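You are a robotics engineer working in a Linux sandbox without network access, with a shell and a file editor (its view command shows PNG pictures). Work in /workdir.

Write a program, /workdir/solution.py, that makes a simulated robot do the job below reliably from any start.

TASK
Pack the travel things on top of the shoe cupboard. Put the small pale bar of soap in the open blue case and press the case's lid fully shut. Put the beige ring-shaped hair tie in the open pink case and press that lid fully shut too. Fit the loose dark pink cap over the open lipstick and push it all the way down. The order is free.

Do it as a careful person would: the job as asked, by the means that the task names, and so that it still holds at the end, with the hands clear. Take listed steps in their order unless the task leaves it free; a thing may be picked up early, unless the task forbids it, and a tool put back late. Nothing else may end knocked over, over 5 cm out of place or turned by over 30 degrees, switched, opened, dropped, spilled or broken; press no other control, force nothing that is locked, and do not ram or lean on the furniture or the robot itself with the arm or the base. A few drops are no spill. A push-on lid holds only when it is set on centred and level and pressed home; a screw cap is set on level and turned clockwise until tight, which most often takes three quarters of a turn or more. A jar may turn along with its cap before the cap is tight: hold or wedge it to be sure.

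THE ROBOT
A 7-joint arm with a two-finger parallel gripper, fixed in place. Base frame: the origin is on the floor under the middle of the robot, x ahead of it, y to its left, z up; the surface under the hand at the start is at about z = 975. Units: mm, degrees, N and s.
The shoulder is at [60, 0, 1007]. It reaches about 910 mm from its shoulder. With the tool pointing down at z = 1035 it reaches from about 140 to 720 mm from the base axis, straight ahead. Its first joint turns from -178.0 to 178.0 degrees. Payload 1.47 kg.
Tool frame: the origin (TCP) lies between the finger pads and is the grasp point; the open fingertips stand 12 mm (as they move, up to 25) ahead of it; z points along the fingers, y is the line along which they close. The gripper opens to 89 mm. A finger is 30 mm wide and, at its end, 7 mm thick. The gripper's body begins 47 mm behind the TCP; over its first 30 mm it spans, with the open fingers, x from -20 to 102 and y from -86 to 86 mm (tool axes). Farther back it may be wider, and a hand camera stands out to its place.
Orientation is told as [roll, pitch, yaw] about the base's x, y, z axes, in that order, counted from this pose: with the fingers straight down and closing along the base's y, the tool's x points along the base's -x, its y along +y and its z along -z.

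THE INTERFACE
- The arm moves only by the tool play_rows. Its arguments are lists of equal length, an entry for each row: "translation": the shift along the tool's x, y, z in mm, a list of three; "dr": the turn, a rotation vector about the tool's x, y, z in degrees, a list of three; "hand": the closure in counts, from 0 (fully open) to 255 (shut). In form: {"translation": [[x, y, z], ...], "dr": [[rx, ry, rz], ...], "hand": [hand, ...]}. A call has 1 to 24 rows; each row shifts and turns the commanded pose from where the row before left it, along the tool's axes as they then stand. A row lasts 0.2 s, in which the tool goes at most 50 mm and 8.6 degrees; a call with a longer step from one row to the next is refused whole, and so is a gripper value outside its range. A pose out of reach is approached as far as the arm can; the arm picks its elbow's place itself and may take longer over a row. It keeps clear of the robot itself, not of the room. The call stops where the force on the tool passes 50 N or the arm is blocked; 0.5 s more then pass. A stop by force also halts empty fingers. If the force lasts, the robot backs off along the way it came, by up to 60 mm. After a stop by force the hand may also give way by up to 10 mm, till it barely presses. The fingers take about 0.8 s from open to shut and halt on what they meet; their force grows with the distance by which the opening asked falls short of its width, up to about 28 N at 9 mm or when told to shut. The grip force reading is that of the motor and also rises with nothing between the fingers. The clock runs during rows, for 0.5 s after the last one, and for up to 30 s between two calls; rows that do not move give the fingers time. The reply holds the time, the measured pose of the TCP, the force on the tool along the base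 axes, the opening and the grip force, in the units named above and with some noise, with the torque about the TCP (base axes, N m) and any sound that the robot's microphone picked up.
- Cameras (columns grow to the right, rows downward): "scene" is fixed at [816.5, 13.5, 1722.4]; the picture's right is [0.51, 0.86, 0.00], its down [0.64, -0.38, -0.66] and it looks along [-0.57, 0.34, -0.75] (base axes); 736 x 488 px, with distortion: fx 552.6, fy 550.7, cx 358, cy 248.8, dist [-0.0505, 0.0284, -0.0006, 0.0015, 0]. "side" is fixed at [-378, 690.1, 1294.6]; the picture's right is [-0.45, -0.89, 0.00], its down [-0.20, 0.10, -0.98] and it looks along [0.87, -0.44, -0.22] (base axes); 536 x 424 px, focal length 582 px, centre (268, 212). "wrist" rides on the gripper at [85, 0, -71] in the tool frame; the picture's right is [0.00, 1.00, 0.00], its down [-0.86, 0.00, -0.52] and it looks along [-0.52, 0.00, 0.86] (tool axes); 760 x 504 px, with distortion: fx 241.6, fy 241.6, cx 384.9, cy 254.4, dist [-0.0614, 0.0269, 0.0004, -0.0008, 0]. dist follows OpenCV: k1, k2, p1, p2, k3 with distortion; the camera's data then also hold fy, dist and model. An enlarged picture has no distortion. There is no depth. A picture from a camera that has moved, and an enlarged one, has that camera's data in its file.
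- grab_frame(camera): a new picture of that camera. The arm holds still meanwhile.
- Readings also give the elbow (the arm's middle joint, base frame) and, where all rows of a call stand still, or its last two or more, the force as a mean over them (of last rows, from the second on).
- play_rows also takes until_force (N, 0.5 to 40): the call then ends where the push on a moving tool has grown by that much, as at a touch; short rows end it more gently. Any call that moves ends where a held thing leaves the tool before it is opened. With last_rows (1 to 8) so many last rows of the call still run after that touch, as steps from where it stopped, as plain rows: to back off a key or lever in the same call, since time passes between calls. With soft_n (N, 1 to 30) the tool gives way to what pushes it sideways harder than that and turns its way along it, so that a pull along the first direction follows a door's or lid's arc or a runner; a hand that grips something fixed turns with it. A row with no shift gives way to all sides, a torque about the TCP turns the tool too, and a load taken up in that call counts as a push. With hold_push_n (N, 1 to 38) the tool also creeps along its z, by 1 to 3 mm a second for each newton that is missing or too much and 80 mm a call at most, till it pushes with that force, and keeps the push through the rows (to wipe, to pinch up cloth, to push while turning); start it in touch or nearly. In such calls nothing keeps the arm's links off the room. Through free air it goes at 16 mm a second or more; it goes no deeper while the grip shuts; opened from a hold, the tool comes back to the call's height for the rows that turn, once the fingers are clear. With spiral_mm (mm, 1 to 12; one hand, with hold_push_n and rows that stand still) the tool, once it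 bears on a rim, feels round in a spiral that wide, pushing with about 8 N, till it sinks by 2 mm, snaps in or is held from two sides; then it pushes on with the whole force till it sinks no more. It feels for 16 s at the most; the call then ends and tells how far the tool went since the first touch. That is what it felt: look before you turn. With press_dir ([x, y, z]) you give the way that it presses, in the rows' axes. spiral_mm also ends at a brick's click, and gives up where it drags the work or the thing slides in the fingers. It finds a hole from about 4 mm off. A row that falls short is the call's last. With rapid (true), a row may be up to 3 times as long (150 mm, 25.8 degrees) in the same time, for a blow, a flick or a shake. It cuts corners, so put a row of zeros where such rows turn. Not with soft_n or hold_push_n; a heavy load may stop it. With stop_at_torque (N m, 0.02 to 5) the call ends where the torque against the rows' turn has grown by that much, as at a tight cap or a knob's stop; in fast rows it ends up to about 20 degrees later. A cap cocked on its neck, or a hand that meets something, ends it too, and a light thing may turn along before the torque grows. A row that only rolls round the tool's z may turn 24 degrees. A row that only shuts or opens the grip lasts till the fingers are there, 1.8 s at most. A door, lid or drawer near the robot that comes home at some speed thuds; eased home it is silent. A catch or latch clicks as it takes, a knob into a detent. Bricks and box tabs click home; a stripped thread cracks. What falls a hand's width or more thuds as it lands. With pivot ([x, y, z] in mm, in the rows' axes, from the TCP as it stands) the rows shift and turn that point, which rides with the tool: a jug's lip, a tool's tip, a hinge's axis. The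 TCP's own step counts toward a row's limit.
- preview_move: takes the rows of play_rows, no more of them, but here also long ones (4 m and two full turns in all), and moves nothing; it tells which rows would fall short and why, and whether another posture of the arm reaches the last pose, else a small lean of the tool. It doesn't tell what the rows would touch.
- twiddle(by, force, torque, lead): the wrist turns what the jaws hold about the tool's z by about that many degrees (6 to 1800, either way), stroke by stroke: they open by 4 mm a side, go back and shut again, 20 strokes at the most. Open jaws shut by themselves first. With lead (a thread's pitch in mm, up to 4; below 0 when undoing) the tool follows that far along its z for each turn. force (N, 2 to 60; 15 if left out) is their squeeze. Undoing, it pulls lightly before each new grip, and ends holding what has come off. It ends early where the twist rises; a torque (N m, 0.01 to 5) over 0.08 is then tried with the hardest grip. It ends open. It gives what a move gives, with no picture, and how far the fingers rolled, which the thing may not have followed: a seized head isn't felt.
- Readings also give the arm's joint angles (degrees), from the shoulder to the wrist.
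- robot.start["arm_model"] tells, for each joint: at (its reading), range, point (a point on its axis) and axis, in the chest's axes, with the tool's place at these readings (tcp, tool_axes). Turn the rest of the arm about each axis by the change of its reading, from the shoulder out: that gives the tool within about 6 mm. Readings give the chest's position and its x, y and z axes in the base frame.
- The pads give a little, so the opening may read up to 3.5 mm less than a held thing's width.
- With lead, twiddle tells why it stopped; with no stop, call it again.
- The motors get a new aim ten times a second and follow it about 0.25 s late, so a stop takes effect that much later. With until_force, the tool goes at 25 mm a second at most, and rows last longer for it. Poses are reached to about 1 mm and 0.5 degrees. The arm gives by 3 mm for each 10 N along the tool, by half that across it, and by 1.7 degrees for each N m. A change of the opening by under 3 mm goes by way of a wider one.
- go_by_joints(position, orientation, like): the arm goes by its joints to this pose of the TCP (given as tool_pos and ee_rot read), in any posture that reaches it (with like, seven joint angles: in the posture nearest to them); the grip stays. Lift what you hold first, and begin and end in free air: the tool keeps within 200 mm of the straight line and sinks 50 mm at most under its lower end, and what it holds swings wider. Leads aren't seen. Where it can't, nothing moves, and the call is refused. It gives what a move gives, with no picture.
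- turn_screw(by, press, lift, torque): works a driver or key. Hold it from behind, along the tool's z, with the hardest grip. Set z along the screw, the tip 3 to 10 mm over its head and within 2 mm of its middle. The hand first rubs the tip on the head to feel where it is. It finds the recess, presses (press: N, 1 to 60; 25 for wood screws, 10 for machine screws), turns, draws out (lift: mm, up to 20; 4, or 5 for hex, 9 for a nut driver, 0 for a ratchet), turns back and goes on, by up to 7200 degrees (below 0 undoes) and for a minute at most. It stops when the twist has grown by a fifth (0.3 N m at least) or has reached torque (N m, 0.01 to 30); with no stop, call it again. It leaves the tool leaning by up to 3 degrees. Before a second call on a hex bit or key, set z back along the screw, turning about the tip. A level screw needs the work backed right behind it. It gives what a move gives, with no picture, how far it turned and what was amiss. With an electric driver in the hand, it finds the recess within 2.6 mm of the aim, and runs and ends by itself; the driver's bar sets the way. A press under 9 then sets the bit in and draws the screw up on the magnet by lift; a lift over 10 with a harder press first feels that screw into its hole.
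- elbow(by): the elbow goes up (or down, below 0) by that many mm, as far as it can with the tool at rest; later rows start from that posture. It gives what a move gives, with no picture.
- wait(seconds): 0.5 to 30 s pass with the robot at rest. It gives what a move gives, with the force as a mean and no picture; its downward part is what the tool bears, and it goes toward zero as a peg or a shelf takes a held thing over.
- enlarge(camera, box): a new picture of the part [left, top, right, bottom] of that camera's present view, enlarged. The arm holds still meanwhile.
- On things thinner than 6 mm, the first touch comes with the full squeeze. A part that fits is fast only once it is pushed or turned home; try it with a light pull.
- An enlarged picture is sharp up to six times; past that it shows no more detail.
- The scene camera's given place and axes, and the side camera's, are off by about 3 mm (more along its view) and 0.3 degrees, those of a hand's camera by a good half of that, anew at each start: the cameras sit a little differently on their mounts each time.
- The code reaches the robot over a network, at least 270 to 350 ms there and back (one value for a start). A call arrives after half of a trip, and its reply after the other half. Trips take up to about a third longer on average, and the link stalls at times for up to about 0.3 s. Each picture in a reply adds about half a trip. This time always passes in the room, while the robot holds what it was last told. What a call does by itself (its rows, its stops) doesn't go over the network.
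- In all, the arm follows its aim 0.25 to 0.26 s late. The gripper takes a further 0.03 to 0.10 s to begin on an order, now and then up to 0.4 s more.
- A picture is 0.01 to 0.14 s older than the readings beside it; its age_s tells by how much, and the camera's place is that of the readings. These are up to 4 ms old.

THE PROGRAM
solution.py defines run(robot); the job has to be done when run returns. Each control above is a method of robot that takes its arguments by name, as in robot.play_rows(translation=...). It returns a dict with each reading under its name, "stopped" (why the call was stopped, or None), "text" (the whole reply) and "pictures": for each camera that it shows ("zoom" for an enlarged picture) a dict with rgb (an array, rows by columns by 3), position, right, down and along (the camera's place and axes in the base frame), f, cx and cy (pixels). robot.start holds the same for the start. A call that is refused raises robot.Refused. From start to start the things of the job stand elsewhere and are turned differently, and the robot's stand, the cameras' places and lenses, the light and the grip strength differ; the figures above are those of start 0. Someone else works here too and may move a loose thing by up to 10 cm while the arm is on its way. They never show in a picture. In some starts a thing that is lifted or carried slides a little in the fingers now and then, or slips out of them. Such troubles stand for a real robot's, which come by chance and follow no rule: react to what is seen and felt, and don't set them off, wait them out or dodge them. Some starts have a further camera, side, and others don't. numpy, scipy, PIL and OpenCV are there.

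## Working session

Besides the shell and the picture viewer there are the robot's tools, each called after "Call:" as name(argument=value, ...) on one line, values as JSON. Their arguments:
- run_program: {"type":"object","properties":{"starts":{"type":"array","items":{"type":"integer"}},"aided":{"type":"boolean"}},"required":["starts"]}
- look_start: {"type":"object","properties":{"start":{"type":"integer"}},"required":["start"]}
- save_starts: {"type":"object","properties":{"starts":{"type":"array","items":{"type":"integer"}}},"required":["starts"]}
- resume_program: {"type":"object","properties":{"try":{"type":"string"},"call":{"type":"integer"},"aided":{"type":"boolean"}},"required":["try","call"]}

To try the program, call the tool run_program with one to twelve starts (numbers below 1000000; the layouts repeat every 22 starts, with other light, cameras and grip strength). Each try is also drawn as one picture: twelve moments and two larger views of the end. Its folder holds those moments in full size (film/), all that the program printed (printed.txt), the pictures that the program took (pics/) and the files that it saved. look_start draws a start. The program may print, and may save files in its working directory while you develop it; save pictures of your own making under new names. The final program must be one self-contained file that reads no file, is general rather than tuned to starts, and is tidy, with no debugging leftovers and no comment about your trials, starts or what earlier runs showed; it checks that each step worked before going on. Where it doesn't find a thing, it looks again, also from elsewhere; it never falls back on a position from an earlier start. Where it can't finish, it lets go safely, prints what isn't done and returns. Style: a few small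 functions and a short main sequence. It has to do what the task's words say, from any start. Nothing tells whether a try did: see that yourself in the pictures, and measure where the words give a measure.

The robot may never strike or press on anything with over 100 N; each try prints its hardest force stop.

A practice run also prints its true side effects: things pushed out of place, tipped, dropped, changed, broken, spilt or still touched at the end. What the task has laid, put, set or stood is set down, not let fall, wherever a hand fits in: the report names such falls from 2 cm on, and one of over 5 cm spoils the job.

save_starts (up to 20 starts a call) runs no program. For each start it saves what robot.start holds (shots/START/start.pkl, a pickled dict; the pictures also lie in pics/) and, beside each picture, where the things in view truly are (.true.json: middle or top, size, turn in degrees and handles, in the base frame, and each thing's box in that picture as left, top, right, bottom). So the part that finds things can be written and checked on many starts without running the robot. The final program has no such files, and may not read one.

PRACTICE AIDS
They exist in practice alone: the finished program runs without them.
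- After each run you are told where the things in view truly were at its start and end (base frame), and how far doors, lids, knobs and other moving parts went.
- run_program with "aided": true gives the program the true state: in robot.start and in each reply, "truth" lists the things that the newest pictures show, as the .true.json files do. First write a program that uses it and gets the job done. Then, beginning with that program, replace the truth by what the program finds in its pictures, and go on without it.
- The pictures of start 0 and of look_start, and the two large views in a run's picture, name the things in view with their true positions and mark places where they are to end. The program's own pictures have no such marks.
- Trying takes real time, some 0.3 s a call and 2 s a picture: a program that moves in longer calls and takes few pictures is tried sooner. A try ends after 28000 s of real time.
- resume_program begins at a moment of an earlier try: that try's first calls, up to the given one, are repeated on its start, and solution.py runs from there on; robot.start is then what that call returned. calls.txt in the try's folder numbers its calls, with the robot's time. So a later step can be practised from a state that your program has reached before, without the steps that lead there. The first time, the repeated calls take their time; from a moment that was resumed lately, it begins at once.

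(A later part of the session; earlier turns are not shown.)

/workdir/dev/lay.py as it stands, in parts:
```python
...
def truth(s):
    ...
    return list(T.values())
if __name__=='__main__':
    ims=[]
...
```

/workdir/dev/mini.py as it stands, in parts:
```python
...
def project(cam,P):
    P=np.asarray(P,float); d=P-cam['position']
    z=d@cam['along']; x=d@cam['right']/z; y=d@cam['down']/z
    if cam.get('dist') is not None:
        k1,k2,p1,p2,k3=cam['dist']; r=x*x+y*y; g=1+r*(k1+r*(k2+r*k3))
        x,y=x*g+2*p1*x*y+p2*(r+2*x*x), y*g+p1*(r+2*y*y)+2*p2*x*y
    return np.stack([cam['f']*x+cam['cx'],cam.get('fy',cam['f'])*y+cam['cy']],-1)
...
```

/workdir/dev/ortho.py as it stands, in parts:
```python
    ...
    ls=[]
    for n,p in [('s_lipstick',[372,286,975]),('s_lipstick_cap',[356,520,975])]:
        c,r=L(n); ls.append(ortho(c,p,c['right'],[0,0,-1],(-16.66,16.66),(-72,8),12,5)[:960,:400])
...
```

View /workdir/dev/t1.png

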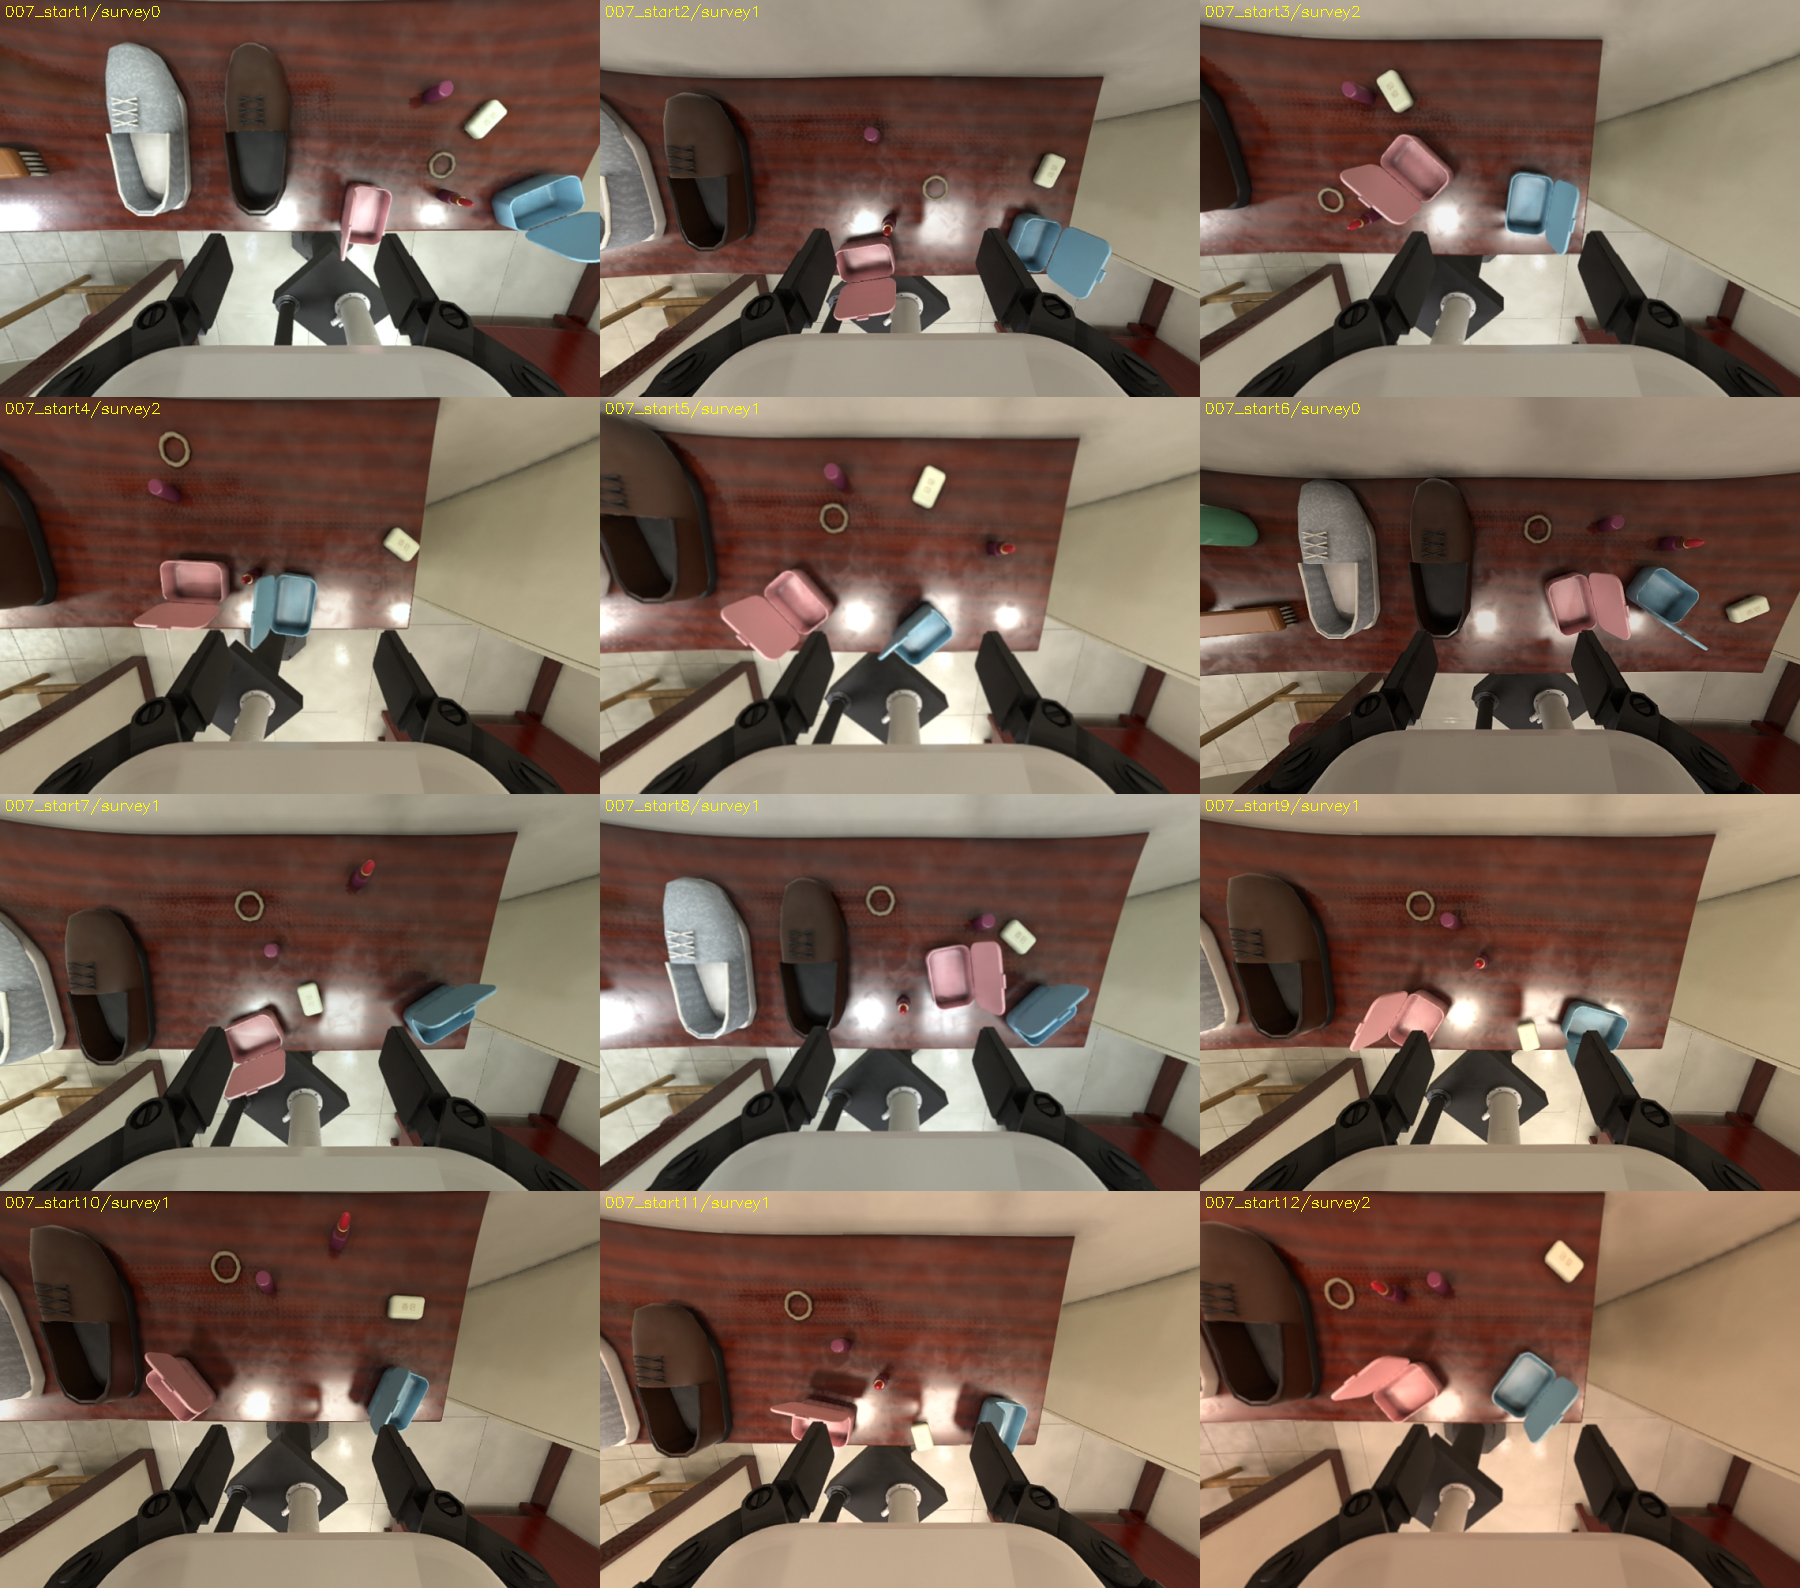

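```bash
cd /workdir; cat > dev/lab.py <<'E'
import sys,glob; sys.path.insert(0,'/workdir/dev')
from mini import *
def rr(l,w,r,z,n=4):
    a=np.radians(np.concatenate([np.linspace(0,90,n)+90*k for k in range(4)])); c=np.repeat([[1,1],[-1,1],[-1,-1],[1,-1]],n,0)*[l/2-r,w/2-r]
    return np.column_stack([c[:,0]+r*np.cos(a),c[:,1]+r*np.sin(a),np.full(len(a),z)])
def cyl(r,z0,z1): return np.vstack([rr(2*r,2*r,r,z0),rr(2*r,2*r,r,z1)])
def put(P,t):
    return P@Rotation.from_euler('z',t['yaw'],degrees=True).as_matrix().T+[*t['centre'][:2],TOP]
def fill(cam,P):
    m=np.zeros(cam['rgb'].shape[:2],np.uint8); d=(P-cam['position']); 
    if (d@cam['along']/np.linalg.norm(d,axis=1)).min()<0.45: return m
    cv2.fillConvexPoly(m,cv2.convexHull(project(cam,P).astype(np.float32)).round().astype(np.int32),1); return m
def masks(cam,T):
    M={}
    cases=sorted([t for t in T if 'case' in t['name']],key=lambda t:t['centre'][0]-t['centre'][1])
    for n,t in zip(['pink','blue'],cases):
        L=rr(100,68,15,0); s=34-L[:,1]; th=np.radians(100); lid=np.column_stack([L[:,0],34-s*np.cos(th),38+s*np.sin(th)])
        M[n]=fill(cam,put(np.vstack([rr(100,68,15,3),rr(100,68,15,36)]),t))|fill(cam,put(lid,t))
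    for t in T:
        if t['name']=='guest soap': M['soap']=fill(cam,put(np.vstack([rr(53,32,8,4),rr(53,32,8,14)]),t))
        if t['name']=='hair tie': M['tie']=fill(cam,put(cyl(22.5,4,4),t))&~fill(cam,put(cyl(17,4,4),t))&1
        if t['name']=='lipstick cap': M['cap']=fill(cam,put(cyl(10.5,0,41),t))
        if t['name']=='lipstick':
            M['red']=fill(cam,put(np.vstack([cyl(6,45,56),cyl(2,65,65)]),t)); M['base']=fill(cam,put(cyl(10.5,0,29),t))&~fill(cam,put(cyl(8,30,60),t))&1
    return M
def white(rgb):
    p=rgb[::4,::4].reshape(-1,3).astype(float); p=p[(p.max(1)<245)]
    w=np.ones(3)
    for _ in range(3):
        q=p/w; k=(q.min(1)>0.65*q.max(1))&(p.mean(1)>np.percentile(p.mean(1),50)); w=np.median(p[k],0); lv=w.mean(); w=w/lv
    return w,lv
if __name__=='__main__':
  for d in sorted(glob.glob('/workdir/runs/007_*')):
    T=pickle.load(open(d+'/truth.pk','rb'))
    for f in ['survey1','near0','near3']:
        cam=pickle.load(open(f'{d}/{f}.pkl','rb'))[0]; w,lv=white(cam['rgb']); im=cam['rgb']/w; M=masks(cam,T)
        g=np.median(cam['rgb'][470:,300:460].reshape(-1,3),0)
        red=im[(im[...,0]>1.4*im[...,1])&(im[...,0]>1.4*im[...,2])]
        o=f"{d[-2:]} {f[:1]} w{np.round(w,2)} {lv:.0f} g{np.round(g/g.mean(),2)} top{np.median(red,0).astype(int)}"
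        for n in ['pink','soap','tie','cap','red']:
            e=cv2.erode(M[n],np.ones((3,3))) if n in M else np.zeros(1)
            if e.sum()>10: o+=f" {n}{np.median(im[e>0],0).astype(int)}"
        print(o.replace('  ',' '))
E
python3 dev/lab.py
```

```text
t1 s w[1.05 1.02 0.93] 178 g[1.04 1.03 0.93] top[101 63 58] pink[211 160 174] soap[242 248 246] tie[177 170 155] cap[156 84 127] red[141 45 52]
t1 n w[1.06 1.01 0.93] 181 g[1.01 1.02 0.97] top[99 62 56] pink[209 162 177] soap[241 251 261] tie[160 159 138] cap[80 37 59] red[127 38 45]
t1 n w[1.06 1.02 0.93] 155 g[1.05 1.02 0.93] top[84 55 49] pink[189 148 162] soap[218 235 227] tie[128 124 108] red[103 29 35]
10 s w[1.13 1.02 0.85] 138 g[1.12 1.02 0.86] top[67 40 36] pink[107 72 76] soap[182 194 186] tie[103 94 86] cap[97 51 79] red[131 31 44]
10 n w[1.12 1.02 0.86] 159 g[1.07 1.  0.93] top[76 46 43] soap[206 219 209] red[119 33 40]
10 n w[1.11 1.02 0.87] 162 g[1.11 1.02 0.87] top[77 47 42] pink[146 125 128] soap[194 206 191] tie[114 71 89] cap[69 29 49] red[138 37 47]
11 s w[1.16 1.  0.84] 164 g[1.15 1.  0.85] top[85 52 47] pink[134 90 95] soap[220 252 269] tie[119 112 100] cap[107 61 84] red[134 42 45]
11 n w[1.16 1.  0.84] 165 g[1.16 1.  0.84] top[84 46 42] pink[158 109 120] soap[219 253 262] cap[75 30 53] red[122 32 38]
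11 n w[1.16 1.01 0.84] 158 g[1.16 1.  0.84] top[84 50 47] soap[220 248 257]
12 s w[1.22 0.98 0.79] 141 g[1.23 0.98 0.79] top[78 47 42] pink[194 158 179] soap[193 207 195] tie[114 105 94] cap[109 61 85] red[153 41 53]
12 n w[1.23 0.99 0.78] 156 g[1.21 0.95 0.84] top[74 45 41] soap[187 202 192]
12 n w[1.22 0.97 0.81] 151 g[1.17 0.98 0.86] top[78 47 40] pink[183 143 157] soap[201 215 200] tie[111 104 89] cap[75 30 51] red[146 36 47]
t2 s w[1.08 1.01 0.91] 148 g[1.07 1.01 0.92] top[71 43 39] pink[139 95 102] soap[188 200 187] tie[131 122 113] cap[105 55 83] red[99 31 35]
t2 n w[1.1 1.02 0.88] 171 g[1.07 1.01 0.91] top[89 54 53] pink[148 100 114] soap[232 250 271] tie[114 102 102] red[130 36 48]
t2 n w[1.07 1.  0.93] 169 g[1.04 1.  0.96] top[87 54 47] pink[150 104 108] soap[35 34 33] tie[88 62 53] cap[93 45 67] red[124 44 48]
t3 s w[1.08 1.02 0.9 ] 149 g[1.08 1.02 0.91] top[76 47 43] pink[166 123 135] soap[205 219 209] tie[133 127 116] cap[114 61 93] red[120 47 53]
t3 n w[1.1 1.  0.89] 142 g[1.06 1.01 0.93] top[82 51 48] pink[142 105 115] soap[201 220 210] tie[72 58 53] cap[76 40 56] red[97 51 54]
t3 n w[1.08 1.01 0.91] 161 g[1.06 1.01 0.93] top[81 51 47] pink[146 105 113] soap[196 211 194] tie[98 82 73] cap[72 37 50] red[34 32 33]
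t4 s w[1.11 1.03 0.87] 126 g[1.1 1.03 0.88] top[67 41 38] pink[126 86 94] soap[188 201 195] tie[119 113 102] cap[102 52 81] red[95 24 29]
t4 n w[1.1 1.02 0.88] 147 g[1.06 1.01 0.94] top[66 42 37] soap[184 196 182]
t4 n w[1.1 1.02 0.88] 143 g[1.1 1.02 0.88] top[75 47 41] pink[137 94 99] tie[128 122 106] cap[79 35 58] red[112 35 41]
t5 s w[1.1 1.01 0.89] 160 g[1.08 1.02 0.9 ] top[82 50 46] pink[171 124 137] soap[224 241 229] tie[120 115 102] cap[96 52 75] red[122 34 40]
t5 n w[1.11 1.01 0.88] 135 g[1.05 1.  0.94] top[73 43 40] soap[203 221 210] tie[129 125 111] cap[96 50 77] red[87 25 30]
t5 n w[1.07 1.  0.93] 156 g[1.05 1.  0.95] top[77 49 43] pink[170 125 134] soap[13 14 12] tie[109 104 88] cap[68 30 47] red[132 44 47]
t6 s w[1.13 1.01 0.86] 129 g[1.12 1.01 0.87] top[58 35 31] pink[146 115 130] soap[173 184 176] tie[49 32 25] cap[79 41 62] red[85 33 33]
t6 n w[1.12 1.01 0.87] 125 g[1.08 0.99 0.93] top[58 36 32] soap[155 165 153] red[96 33 34]
t6 n w[1.14 1.01 0.85] 107 g[1.14 1.  0.86] top[57 33 30] pink[84 58 63] soap[155 166 159] tie[45 20 15] cap[64 34 49] red[79 24 27]
t7 s w[1.07 1.03 0.9 ] 144 g[1.06 1.03 0.91] top[75 47 43] pink[147 102 111] soap[212 231 236] tie[124 119 106] cap[118 66 98] red[130 34 44]
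t7 n w[1.08 1.03 0.89] 126 g[1.08 1.03 0.89] top[68 41 38] pink[117 80 91] soap[198 217 224] tie[108 104 94] cap[98 54 82]
t7 n w[1.08 1.02 0.9 ] 141 g[1.08 1.03 0.9 ] top[68 41 36] pink[147 104 112] soap[190 208 198] cap[57 23 41]
t8 s w[1.04 1.02 0.94] 159 g[1.04 1.02 0.94] top[83 52 47] pink[175 127 142] soap[203 213 200] tie[123 116 103] cap[103 62 84] red[128 46 54]
t8 n w[1.04 1.02 0.94] 154 g[1.  1.01 0.99] top[73 45 41] pink[198 156 174] soap[214 227 215] cap[110 60 89]
t8 n w[1.04 1.02 0.94] 157 g[1.  1.01 0.99] top[71 46 41] soap[181 192 180] cap[81 48 54]
t9 s w[1.15 1.02 0.84] 149 g[1.13 1.02 0.85] top[78 49 44] pink[190 144 163] soap[222 250 259] tie[111 105 94] cap[103 56 82] red[117 32 36]
t9 n w[1.13 1.03 0.85] 145 g[1.13 1.02 0.85] top[78 48 43] pink[33 31 31] soap[208 219 212] tie[113 103 93] cap[68 28 46] red[91 22 27]
t9 n w[1.15 1.01 0.84] 143 g[1.14 1.01 0.85] top[76 48 42] pink[133 90 102] soap[94 96 91] tie[127 122 108] cap[61 26 44] red[94 24 30]
```

```bash
cd /workdir; ls; ls dev runs; cat dev/mini.py; cat dev/lab.py
```

```text
dev
pics
runs
shots
solution.py
start0
dev:
base.py
base2.py
lab.py
lay.py
m1.png
m2.png
mini.py
mont.py
ortho.py
pk.py
t1.png
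t2.png
tile.py

runs:
003_start0
004_start0
005_start0
006_start0
007_start1
007_start10
007_start11
007_start12
007_start2
007_start3
007_start4
007_start5
007_start6
007_start7
007_start8
007_start9
import numpy as np, cv2, pickle
from scipy.spatial.transform import Rotation
SHOULDER=np.array([60.,0,1007]); TOP=975.
def unit(a): return np.array([np.cos(np.radians(a)),np.sin(np.radians(a)),0])
def axes(pose):
    level=np.column_stack([unit(pose[3]),unit(pose[3]-90),[0,0,-1]])
    return Rotation.from_rotvec([pose[5],-pose[4],0],degrees=True).as_matrix()@level
def azimuth(p): return np.degrees(np.arctan2(p[1]-SHOULDER[1],p[0]-SHOULDER[0]))
def wrap(a): return (a+180)%360-180
def make(p,h,lean=(0,0)): return np.array([*p,azimuth(p)+wrap(h-azimuth(p)),lean[0],lean[1]],float)
def stretch(pose):
    z=axes(pose)[:,2]; f=pose[:3]-247*z-SHOULDER; a=f@z
    return np.hypot(a,np.linalg.norm(f-a*z)-76)
def reachable(pose):
    pose=pose.copy()
    while stretch(pose)>638: pose[4:]+=unit(azimuth(pose))[:2]
    return pose
def counts(g): return int(np.clip(np.interp(g,[0,18.9,36.7,54,68.1,88.7],[255,200,150,100,60,0]),0,255))
def project(cam,P):
    P=np.asarray(P,float); d=P-cam['position']
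    z=d@cam['along']; x=d@cam['right']/z; y=d@cam['down']/z
    if cam.get('dist') is not None:
        k1,k2,p1,p2,k3=cam['dist']; r=x*x+y*y; g=1+r*(k1+r*(k2+r*k3))
        x,y=x*g+2*p1*x*y+p2*(r+2*x*x), y*g+p1*(r+2*y*y)+2*p2*x*y
    return np.stack([cam['f']*x+cam['cx'],cam.get('fy',cam['f'])*y+cam['cy']],-1)
class Arm:
    def __init__(s,robot):
        s.robot=robot; s.r=robot.start; s.hand=0; s.aim=np.array([*s.r['tool_pos'],s.r['ee_rot'][2]+180,0,0]); s.log=[]; s.T=s.r.get('truth')
    @property
    def pos(s): return np.array(s.r['tool_pos'])
    def go(s,goal=None,gap=None,step=35,still=0,quiet=False,**kw):
        goal=s.aim if goal is None else goal
        if gap is not None: s.hand=counts(gap)
        d=goal-s.aim; n=int(np.ceil(max(1,np.linalg.norm(d[:3])/step,np.linalg.norm(d[3:])/8)))
        P=[s.aim+d*i/n for i in range(1,n+1)]+[goal]*still
        for i in range(0,len(P),24):
            Q=[s.aim]+P[i:i+24]; R=[axes(q) for q in Q]
            T=[(R[k].T@(Q[k+1]-Q[k])[:3]).tolist() for k in range(len(Q)-1)]
            D=[Rotation.from_matrix(R[k].T@R[k+1]).as_rotvec(degrees=True).tolist() for k in range(len(Q)-1)]
            s.r=s.robot.play_rows(translation=T,dr=D,hand=[s.hand]*len(T),**kw)
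            if s.r['stopped'] or 'hold_push_n' in kw:
                if 'hold_push_n' in kw: s.aim=np.array([*s.pos,*s.aim[3:]])
                else: s.aim=s.aim+d*((s.pos-s.aim[:3])@d[:3])/max(d[:3]@d[:3],1e-9)
                break
            s.aim=Q[-1]
        extra=[l for l in s.r['text'].split('\n') if l.split(':')[0] not in ('time','tool_pos','ee_rot','ft_force','wrist_torque','finger_gap','finger_force','joint angles','elbow','chest position','chest axes',"joints allow a turn about the tool's z of")]
        if not quiet: print('%5.1f'%s.r['time'],np.round(goal,1),'->',s.r['tool_pos'],'F',s.r['ft_force'],'gap',s.r['finger_gap'],'j',s.r['joint angles'][3],s.r['joint angles'][6],[e[:250] for e in extra])
        return s.r
    def z(s,z,**kw):
        g=s.aim.copy(); g[2]=z; return s.go(g,**kw)
    def shot(s,name,cam='wrist'):
        r=s.robot.grab_frame(camera=cam); return s.keep(name,r['pictures'][cam],r)
    def zoom(s,name,cam,P,half,camname='wrist'):
        c=project(cam,P); h,w=cam['rgb'].shape[:2]; hh=half*h/w
        box=[int(max(0,c[0]-half)),int(max(0,c[1]-hh)),int(min(w,c[0]+half)),int(min(h,c[1]+hh))]
        r=s.robot.enlarge(camera=camname,box=box); return s.keep(name,r['pictures']['zoom'],r)
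    def keep(s,name,p,r):
        s.T=r.get('truth'); pickle.dump((p,{k:v for k,v in s.r.items() if k!='pictures'},s.T),open(name+'.pkl','wb')); return p
    def tell(s,*names):
        for t in s.T:
            if t['name'] in names and 'top' not in t: print('    ',t['name'],t['centre'],t.get('yaw'),t.get('tilt'),t.get('now'))
import sys,glob; sys.path.insert(0,'/workdir/dev')
from mini import *
def rr(l,w,r,z,n=4):
    a=np.radians(np.concatenate([np.linspace(0,90,n)+90*k for k in range(4)])); c=np.repeat([[1,1],[-1,1],[-1,-1],[1,-1]],n,0)*[l/2-r,w/2-r]
    return np.column_stack([c[:,0]+r*np.cos(a),c[:,1]+r*np.sin(a),np.full(len(a),z)])
def cyl(r,z0,z1): return np.vstack([rr(2*r,2*r,r,z0),rr(2*r,2*r,r,z1)])
def put(P,t):
    return P@Rotation.from_euler('z',t['yaw'],degrees=True).as_matrix().T+[*t['centre'][:2],TOP]
def fill(cam,P):
    m=np.zeros(cam['rgb'].shape[:2],np.uint8); d=(P-cam['position']); 
    if (d@cam['along']/np.linalg.norm(d,axis=1)).min()<0.45: return m
    cv2.fillConvexPoly(m,cv2.convexHull(project(cam,P).astype(np.float32)).round().astype(np.int32),1); return m
def masks(cam,T):
    M={}
    cases=sorted([t for t in T if 'case' in t['name']],key=lambda t:t['centre'][0]-t['centre'][1])
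    for n,t in zip(['pink','blue'],cases):
        L=rr(100,68,15,0); s=34-L[:,1]; th=np.radians(100); lid=np.column_stack([L[:,0],34-s*np.cos(th),38+s*np.sin(th)])
        M[n]=fill(cam,put(np.vstack([rr(100,68,15,3),rr(100,68,15,36)]),t))|fill(cam,put(lid,t))
    for t in T:
        if t['name']=='guest soap': M['soap']=fill(cam,put(np.vstack([rr(53,32,8,4),rr(53,32,8,14)]),t))
        if t['name']=='hair tie': M['tie']=fill(cam,put(cyl(22.5,4,4),t))&~fill(cam,put(cyl(17,4,4),t))&1
        if t['name']=='lipstick cap': M['cap']=fill(cam,put(cyl(10.5,0,41),t))
        if t['name']=='lipstick':
            M['red']=fill(cam,put(np.vstack([cyl(6,45,56),cyl(2,65,65)]),t)); M['base']=fill(cam,put(cyl(10.5,0,29),t))&~fill(cam,put(cyl(8,30,60),t))&1
    return M
def white(rgb):
    p=rgb[::4,::4].reshape(-1,3).astype(float); p=p[(p.max(1)<245)]
    w=np.ones(3)
    for _ in range(3):
        q=p/w; k=(q.min(1)>0.65*q.max(1))&(p.mean(1)>np.percentile(p.mean(1),50)); w=np.median(p[k],0); lv=w.mean(); w=w/lv
    return w,lv
if __name__=='__main__':
  for d in sorted(glob.glob('/workdir/runs/007_*')):
    T=pickle.load(open(d+'/truth.pk','rb'))
    for f in ['survey1','near0','near3']:
        cam=pickle.load(open(f'{d}/{f}.pkl','rb'))[0]; w,lv=white(cam['rgb']); im=cam['rgb']/w; M=masks(cam,T)
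        g=np.median(cam['rgb'][470:,300:460].reshape(-1,3),0)
        red=im[(im[...,0]>1.4*im[...,1])&(im[...,0]>1.4*im[...,2])]
        o=f"{d[-2:]} {f[:1]} w{np.round(w,2)} {lv:.0f} g{np.round(g/g.mean(),2)} top{np.median(red,0).astype(int)}"
        for n in ['pink','soap','tie','cap','red']:
            e=cv2.erode(M[n],np.ones((3,3))) if n in M else np.zeros(1)
            if e.sum()>10: o+=f" {n}{np.median(im[e>0],0).astype(int)}"
        print(o.replace('  ',' '))
```

```bash
cd /workdir; cat dev/pk.py dev/tile.py dev/ortho.py; tail -60 solution.py; ls runs/007_start1 runs/005_start0; cat shots/0/pics/000_scene.true.json | head -c 3000
```

```text
import sys,pickle,cv2,numpy as np
out=sys.argv[1]; n=int(sys.argv[2]); W=int(sys.argv[3]); ims=[]
for f in sys.argv[4:]:
    p=pickle.load(open(f,'rb'))[0]; im=p['rgb'][:,:,::-1].copy(); h=int(W*504/760)
    im=cv2.resize(im,(W,h),interpolation=cv2.INTER_AREA); cv2.putText(im,'/'.join(f.split('/')[-2:])[:-4],(4,16),0,0.5,(0,255,255),1); ims.append(im)
while len(ims)%n: ims.append(ims[0]*0)
cv2.imwrite(out,np.vstack([np.hstack(ims[i:i+n]) for i in range(0,len(ims),n)]))
import sys,cv2,numpy as np
out=sys.argv[1]; n=int(sys.argv[2]); W=int(sys.argv[3]); fs=sys.argv[4:]
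ims=[]
for f in fs:
    im=cv2.imread(f); h=int(im.shape[0]*W/im.shape[1]); im=cv2.resize(im,(W,h),interpolation=cv2.INTER_AREA if W<im.shape[1] else cv2.INTER_CUBIC)
    cv2.putText(im,f.split('/')[-1][:-4],(4,16),0,0.5,(0,255,255),1); ims.append(im)
H=max(i.shape[0] for i in ims)
ims=[np.vstack([i,np.zeros((H-i.shape[0],W,3),np.uint8)]) for i in ims]
while len(ims)%n: ims.append(ims[0]*0)
cv2.imwrite(out,np.vstack([np.hstack(ims[i:i+n]) for i in range(0,len(ims),n)]))
import sys; sys.path.insert(0,'/workdir/dev')
from base import *
def ortho(cam,o,u,v,ur,vr,s=4,grid=10):
    U,V=np.meshgrid(np.arange(ur[0],ur[1],1/s),np.arange(vr[0],vr[1],1/s))
    P=np.array(o)+U[...,None]*np.array(u)+V[...,None]*np.array(v)
    px=project(cam,P).astype(np.float32)
    im=cv2.remap(cam['rgb'][:,:,::-1].copy(),px[...,0],px[...,1],cv2.INTER_CUBIC)
    im=np.clip(255*(im/255.)**0.7,0,255).astype(np.uint8)
    ov=im.copy()
    for a in range(int(np.ceil(ur[0]/grid))*grid,int(ur[1]),grid):
        x=int((a-ur[0])*s); cv2.line(ov,(x,0),(x,im.shape[0]),(255,255,0),1); cv2.putText(im,str(a),(x-8,10),0,0.3,(0,255,255),1)
    for a in range(int(np.ceil(vr[0]/grid))*grid,int(vr[1]),grid):
        y=int((a-vr[0])*s); cv2.line(ov,(0,y),(im.shape[1],y),(255,255,0),1); cv2.putText(im,str(a),(0,y+3),0,0.3,(0,255,255),1)
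    return cv2.addWeighted(im,0.75,ov,0.25,0)
if __name__=='__main__':
    L=lambda n:pickle.load(open(f'/workdir/runs/003_start0/{n}.pkl','rb'))
    ims=[]
    for n in ['grip0','grip100','grip200','grip255']:
        c,r=L(n); print(r.keys()); r=dict(ee_rot=[-.1,0,-26.8],tool_pos=[250,330.1,1201.4 if n=='grip0' else 1200.3]); R=rot(r['ee_rot']); ims.append(ortho(c,r['tool_pos'],-R[:,1],R[:,2],(-100,100),(-150,40)))
    c,r=L('gripside'); r=dict(ee_rot=[-.2,.4,-116.9],tool_pos=[250.8,330.3,1199.5]); R=rot(r['ee_rot']); g=ortho(c,r['tool_pos'],-R[:,0],R[:,2],(-120,80),(-200,40))
    ls=[]
    for n,p in [('s_lipstick',[372,286,975]),('s_lipstick_cap',[356,520,975])]:
        c,r=L(n); ls.append(ortho(c,p,c['right'],[0,0,-1],(-16.66,16.66),(-72,8),12,5)[:960,:400])
    cv2.imwrite('/workdir/dev/t1.png',np.vstack([np.hstack(ims[:2]),np.hstack(ims[2:])]))
    cv2.imwrite('/workdir/dev/t2.png',np.hstack([g]+ls))
    P=np.asarray(P,float); d=P-cam['position']
    z=d@cam['along']; x=d@cam['right']/z; y=d@cam['down']/z
    if cam.get('dist') is not None:
        k1,k2,p1,p2,k3=cam['dist']; r=x*x+y*y; g=1+r*(k1+r*(k2+r*k3))
        x,y=x*g+2*p1*x*y+p2*(r+2*x*x), y*g+p1*(r+2*y*y)+2*p2*x*y
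    return np.stack([cam['f']*x+cam['cx'],cam.get('fy',cam['f'])*y+cam['cy']],-1)
class Arm:
    def __init__(s,robot):
        s.robot=robot; s.r=robot.start; s.hand=0; s.aim=np.array([*s.r['tool_pos'],s.r['ee_rot'][2]+180,0,0]); s.log=[]; s.T=s.r.get('truth')
    @property
    def pos(s): return np.array(s.r['tool_pos'])
    def go(s,goal=None,gap=None,step=35,still=0,quiet=False,**kw):
        goal=s.aim if goal is None else goal
        if gap is not None: s.hand=counts(gap)
        d=goal-s.aim; n=int(np.ceil(max(1,np.linalg.norm(d[:3])/step,np.linalg.norm(d[3:])/8)))
        P=[s.aim+d*i/n for i in range(1,n+1)]+[goal]*still
        for i in range(0,len(P),24):
            Q=[s.aim]+P[i:i+24]; R=[axes(q) for q in Q]
            T=[(R[k].T@(Q[k+1]-Q[k])[:3]).tolist() for k in range(len(Q)-1)]
            D=[Rotation.from_matrix(R[k].T@R[k+1]).as_rotvec(degrees=True).tolist() for k in range(len(Q)-1)]
            s.r=s.robot.play_rows(translation=T,dr=D,hand=[s.hand]*len(T),**kw)
            if s.r['stopped'] or 'hold_push_n' in kw:
                if 'hold_push_n' in kw: s.aim=np.array([*s.pos,*s.aim[3:]])
                else: s.aim=s.aim+d*((s.pos-s.aim[:3])@d[:3])/max(d[:3]@d[:3],1e-9)
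                break
            s.aim=Q[-1]
        extra=[l for l in s.r['text'].split('\n') if l.split(':')[0] not in ('time','tool_pos','ee_rot','ft_force','wrist_torque','finger_gap','finger_force','joint angles','elbow','chest position','chest axes',"joints allow a turn about the tool's z of")]
        if not quiet: print('%5.1f'%s.r['time'],np.round(goal,1),'->',s.r['tool_pos'],'F',s.r['ft_force'],'gap',s.r['finger_gap'],'j',s.r['joint angles'][3],s.r['joint angles'][6],[e[:250] for e in extra])
        return s.r
    def z(s,z,**kw):
        g=s.aim.copy(); g[2]=z; return s.go(g,**kw)
    def shot(s,name,cam='wrist'):
        r=s.robot.grab_frame(camera=cam); return s.keep(name,r['pictures'][cam],r)
    def zoom(s,name,cam,P,half,camname='wrist'):
        c=project(cam,P); h,w=cam['rgb'].shape[:2]; hh=half*h/w
        box=[int(max(0,c[0]-half)),int(max(0,c[1]-hh)),int(min(w,c[0]+half)),int(min(h,c[1]+hh))]
        r=s.robot.enlarge(camera=camname,box=box); return s.keep(name,r['pictures']['zoom'],r)
    def keep(s,name,p,r):
        s.T=r.get('truth'); pickle.dump((p,{k:v for k,v in s.r.items() if k!='pictures'},s.T),open(name+'.pkl','wb')); return p
    def tell(s,*names):
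        for t in s.T:
            if t['name'] in names and 'top' not in t: print('    ',t['name'],t['centre'],t.get('yaw'),t.get('tilt'),t.get('now'))
def run(robot):
    a=Arm(robot); u=unit(45); v=unit(-45); T={}
    def note():
        for t in a.T:
            if 'top' not in t and 'lid' not in t['name'] and 'shoe' not in t['name']: T[t['name'],round(t['centre'][0]/30) if 'case' in t['name'] else 0]=t
    note()
    for c,p in robot.start['pictures'].items(): a.keep('start_'+c,p,robot.start)
    for i,s in enumerate([-130,40,210]):
        a.go(make(520*u+s*v+[0,0,1215],45,17*u[:2]),still=1); a.shot(f'survey{i}'); note()
    rng=np.random.default_rng(int(abs(robot.start['tool_pos'][0])*10))
    for i,t in enumerate(list(T.values())):
        c=np.array(t['centre']); c[2]=1125
        if c@u>570: h=45+rng.choice([-1,1])*rng.uniform(95,140)
        else: h=45+rng.uniform(-140,140)
        g=reachable(make(c,h)); m=g.copy(); m[:3]-=u*max(0,c@u-540); m[2]=1150
        b=a.aim.copy(); b[:3]-=u*max(0,b[:3]@u-540); b[2]=1150
        a.go(b,quiet=True); a.go(m,quiet=True); a.go(g,gap=rng.choice([45,65,88]),still=2); a.shot(f'near{i}')
    pickle.dump(list(T.values()),open('truth.pk','wb'))
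runs/005_start0:
calls.txt
cap_1040.pkl
cap_1042.pkl
cap_1044.pkl
cap_1046.pkl
cap_1048.pkl
cap_1051.pkl
cap_1054.pkl
cap_1057.pkl
cap_1060.pkl
cap_1063.pkl
cap_1067.pkl
cap_1075.pkl
cap_done.pkl
cap_donez.pkl
cap_grip.pkl
cap_over.pkl
cap_overz.pkl
cap_side.pkl
film
film.png
gues_grip.pkl
gues_in.pkl
gues_left.pkl
gues_lid15.pkl
gues_lid40.pkl
gues_lid60.pkl
gues_lid80.pkl
gues_lid95.pkl
gues_over.pkl
gues_shut.pkl
gues_side.pkl
gues_touch.pkl
gues_up.pkl
hair_grip.pkl
hair_in.pkl
hair_left.pkl
hair_lid15.pkl
hair_lid40.pkl
hair_lid60.pkl
hair_lid80.pkl
hair_lid95.pkl
hair_over.pkl
hair_shut.pkl
hair_side.pkl
hair_touch.pkl
hair_up.pkl
pics
printed.txt
solution.py
x_cap_1040.png
x_cap_1042.png
x_cap_1044.png
x_cap_1046.png
x_cap_1048.png
x_cap_1051.png
x_cap_1054.png
x_cap_1057.png
x_cap_1060.png
x_cap_1063.png
x_cap_1067.png
x_cap_1075.png
x_cap_done.png
x_cap_donez.png
x_cap_grip.png
x_cap_over.png
x_cap_overz.png
x_cap_side.png
x_gues_grip.png
x_gues_in.png
x_gues_left.png
x_gues_lid15.png
x_gues_lid40.png
x_gues_lid60.png
x_gues_lid80.png
x_gues_lid95.png
x_gues_over.png
x_gues_shut.png
x_gues_side.png
x_gues_touch.png
x_gues_up.png
x_hair_grip.png
x_hair_in.png
x_hair_left.png
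x_hair_lid15.png
x_hair_lid40.png
x_hair_lid60.png
x_hair_lid80.png
x_hair_lid95.png
x_hair_over.png
x_hair_shut.png
x_hair_side.png
x_hair_touch.png
x_hair_up.png

runs/007_start1:
calls.txt
film
film.png
near0.pkl
near1.pkl
near2.pkl
near3.pkl
near4.pkl
near5.pkl
pics
printed.txt
solution.py
start_scene.pkl
start_side.pkl
start_wrist.pkl
survey0.pkl
survey1.pkl
survey2.pkl
truth.pk
{"time_s": 0.0, "things": [{"name": "guest soap", "centre": [370.0, 388.0, 984.0], "size": [53.0, 32.0, 18.0], "yaw": 180.0, "tilt": 0, "foot_top_z": [975.0, 993.0], "box": [398, 271, 429, 302]}, {"name": "travel soap case", "top": [559.0, 255.0, 978.0], "size": [90.0, 58.0], "yaw": -122.0}, {"name": "travel soap case lid", "centre": [594.0, 234.0, 1047.0], "handles": [[599.0, 230.0, 1083.0]], "moves": "turns", "axis": [0.53, 0.85, 0.0], "pivot": [588.0, 237.0, 1013.0], "now": 100.0, "shut_open": [0.0, 140.0], "box": [377, 413, 457, 431]}, {"name": "hair tie", "centre": [286.0, 577.0, 978.0], "size": [51.0, 44.0, 9.0], "yaw": -135.0, "tilt": 0, "foot_top_z": [974.0, 982.0], "box": [457, 209, 482, 228]}, {"name": "travel soap case", "top": [232.0, 430.0, 978.0], "size": [90.0, 58.0], "yaw": 143.0}, {"name": "travel soap case lid", "centre": [207.0, 398.0, 1047.0], "handles": [[203.0, 392.0, 1083.0]], "moves": "turns", "axis": [0.79, -0.61, 0.0], "pivot": [211.0, 403.0, 1013.0], "now": 100.0, "shut_open": [0.0, 140.0], "box": [361, 172, 374, 230]}, {"name": "lipstick", "centre": [372.0, 286.0, 1008.0], "size": [21.0, 21.0, 66.0], "yaw": 68.0, "tilt": 0, "foot_top_z": [975.0, 1041.0], "box": [355, 290, 369, 321]}, {"name": "travel soap case", "centre": [232.0, 430.0, 993.0], "size": [100.0, 68.0, 36.0], "yaw": 143.0, "tilt": 0, "foot_top_z": [975.0, 1011.0], "box": [370, 198, 410, 250]}, {"name":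 "lipstick cap", "centre": [356.0, 520.0, 996.0], "size": [21.0, 20.0, 42.0], "yaw": -135.0, "tilt": 0, "foot_top_z": [975.0, 1017.0], "box": [463, 235, 478, 259]}, {"name": "travel soap case", "centre": [559.0, 255.0, 993.0], "size": [100.0, 68.0, 36.0], "yaw": -122.0, "tilt": 0, "foot_top_z": [975.0, 1011.0], "box": [376, 383, 449, 439]}]}
```

```bash
cd /workdir; python dev/pk.py dev/t1.png 3 640 runs/007_start{1,2,3,4}/survey{0,1,2}.pkl; python dev/pk.py dev/t2.png 3 640 runs/007_start{4,10}/near{0,1,2,3,4,5}.pkl; cat runs/005_start0/solution.py | sed -n '56,200p'
```

```text
        a.go([*pos,1100] if name=='hair tie' else [*pos,1140],h,counts(g))
        a.z(1005 if name=='guest soap' else 999,step=20,still=1)
        a.go(hand=counts(w-12),still=4); a.shot('wrist',name[:4]+'_grip'); a.tell(name)
        a.z(1100,step=20); a.go([300,450,1135]); a.shot('wrist',name[:4]+'_up'); a.tell(name)
        a.go([*case,1135],cy-90); a.shot('wrist',name[:4]+'_over'); a.tell(name)
        a.z(1025,step=20); a.z(995,step=2,until_force=2)
        a.go(hand=counts(w+6),still=3); a.shot('wrist',name[:4]+'_in'); a.tell(name,'travel soap case')
        a.z(1135,step=20); a.shot('wrist',name[:4]+'_left'); a.tell(name,'travel soap case')
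        f=unit(cy-90); H=np.array([*case,1013])-34*f
        tcp=lambda th,r=58: H+r*(np.cos(np.radians(th))*f+np.sin(np.radians(th))*np.array([0,0,1]))-15*f+[0,0,25]
        p=tcp(116); a.go([p[0],p[1],1135],hand=255,still=2); a.go(p,step=15)
        for t0,t1 in [(116,95),(95,80),(80,60),(60,40),(40,15)]:
            a.go(via=[tcp(t) for t in np.linspace(t0,t1,5)[1:]]); a.shot('wrist',name[:4]+f'_lid{t1}'); a.tell('travel soap case lid','travel soap case')
        a.z(1030,step=1,until_force=3);a.go(still=3); a.shot('wrist',name[:4]+'_touch');a.tell('travel soap case lid')
        for k in range(5):
            a.z(a.p[2]-1.5,still=3); a.shot('wrist',name[:4]+'_touch');a.tell('travel soap case lid')
        a.z(1135); a.shot('wrist',name[:4]+'_shut'); a.tell('travel soap case lid','travel soap case')
        a.zoom('side',side,[*case,1000],70,name[:4]+'_side')
    a.go([356,520,1100],135,counts(45)); a.z(1017,step=20,still=2); a.go(hand=255,still=5); a.shot('wrist','cap_grip'); a.tell('lipstick cap')
    a.z(1100,step=20); a.go([372,286,1095]); a.z(1088,still=3); w=a.shot('wrist','cap_over'); a.tell('lipstick cap','lipstick'); a.zoom('wrist',w,[372,286,1045],110,'cap_overz')
    for z in [1075,1067,1063,1060,1057,1054,1051,1048,1046,1044,1042,1040]:
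        a.z(z,step=2,still=3,until_force=15); a.shot('wrist',f'cap_{z}'); a.tell('lipstick cap','lipstick')
        if a.r['stopped']: break
    a.go(hand=counts(40),still=3); a.z(1110); w=a.shot('wrist','cap_done'); a.tell('lipstick cap','lipstick'); a.zoom('wrist',w,[372,286,1015],90,'cap_donez'); a.zoom('side',side,[372,286,1010],45,'cap_side')
```

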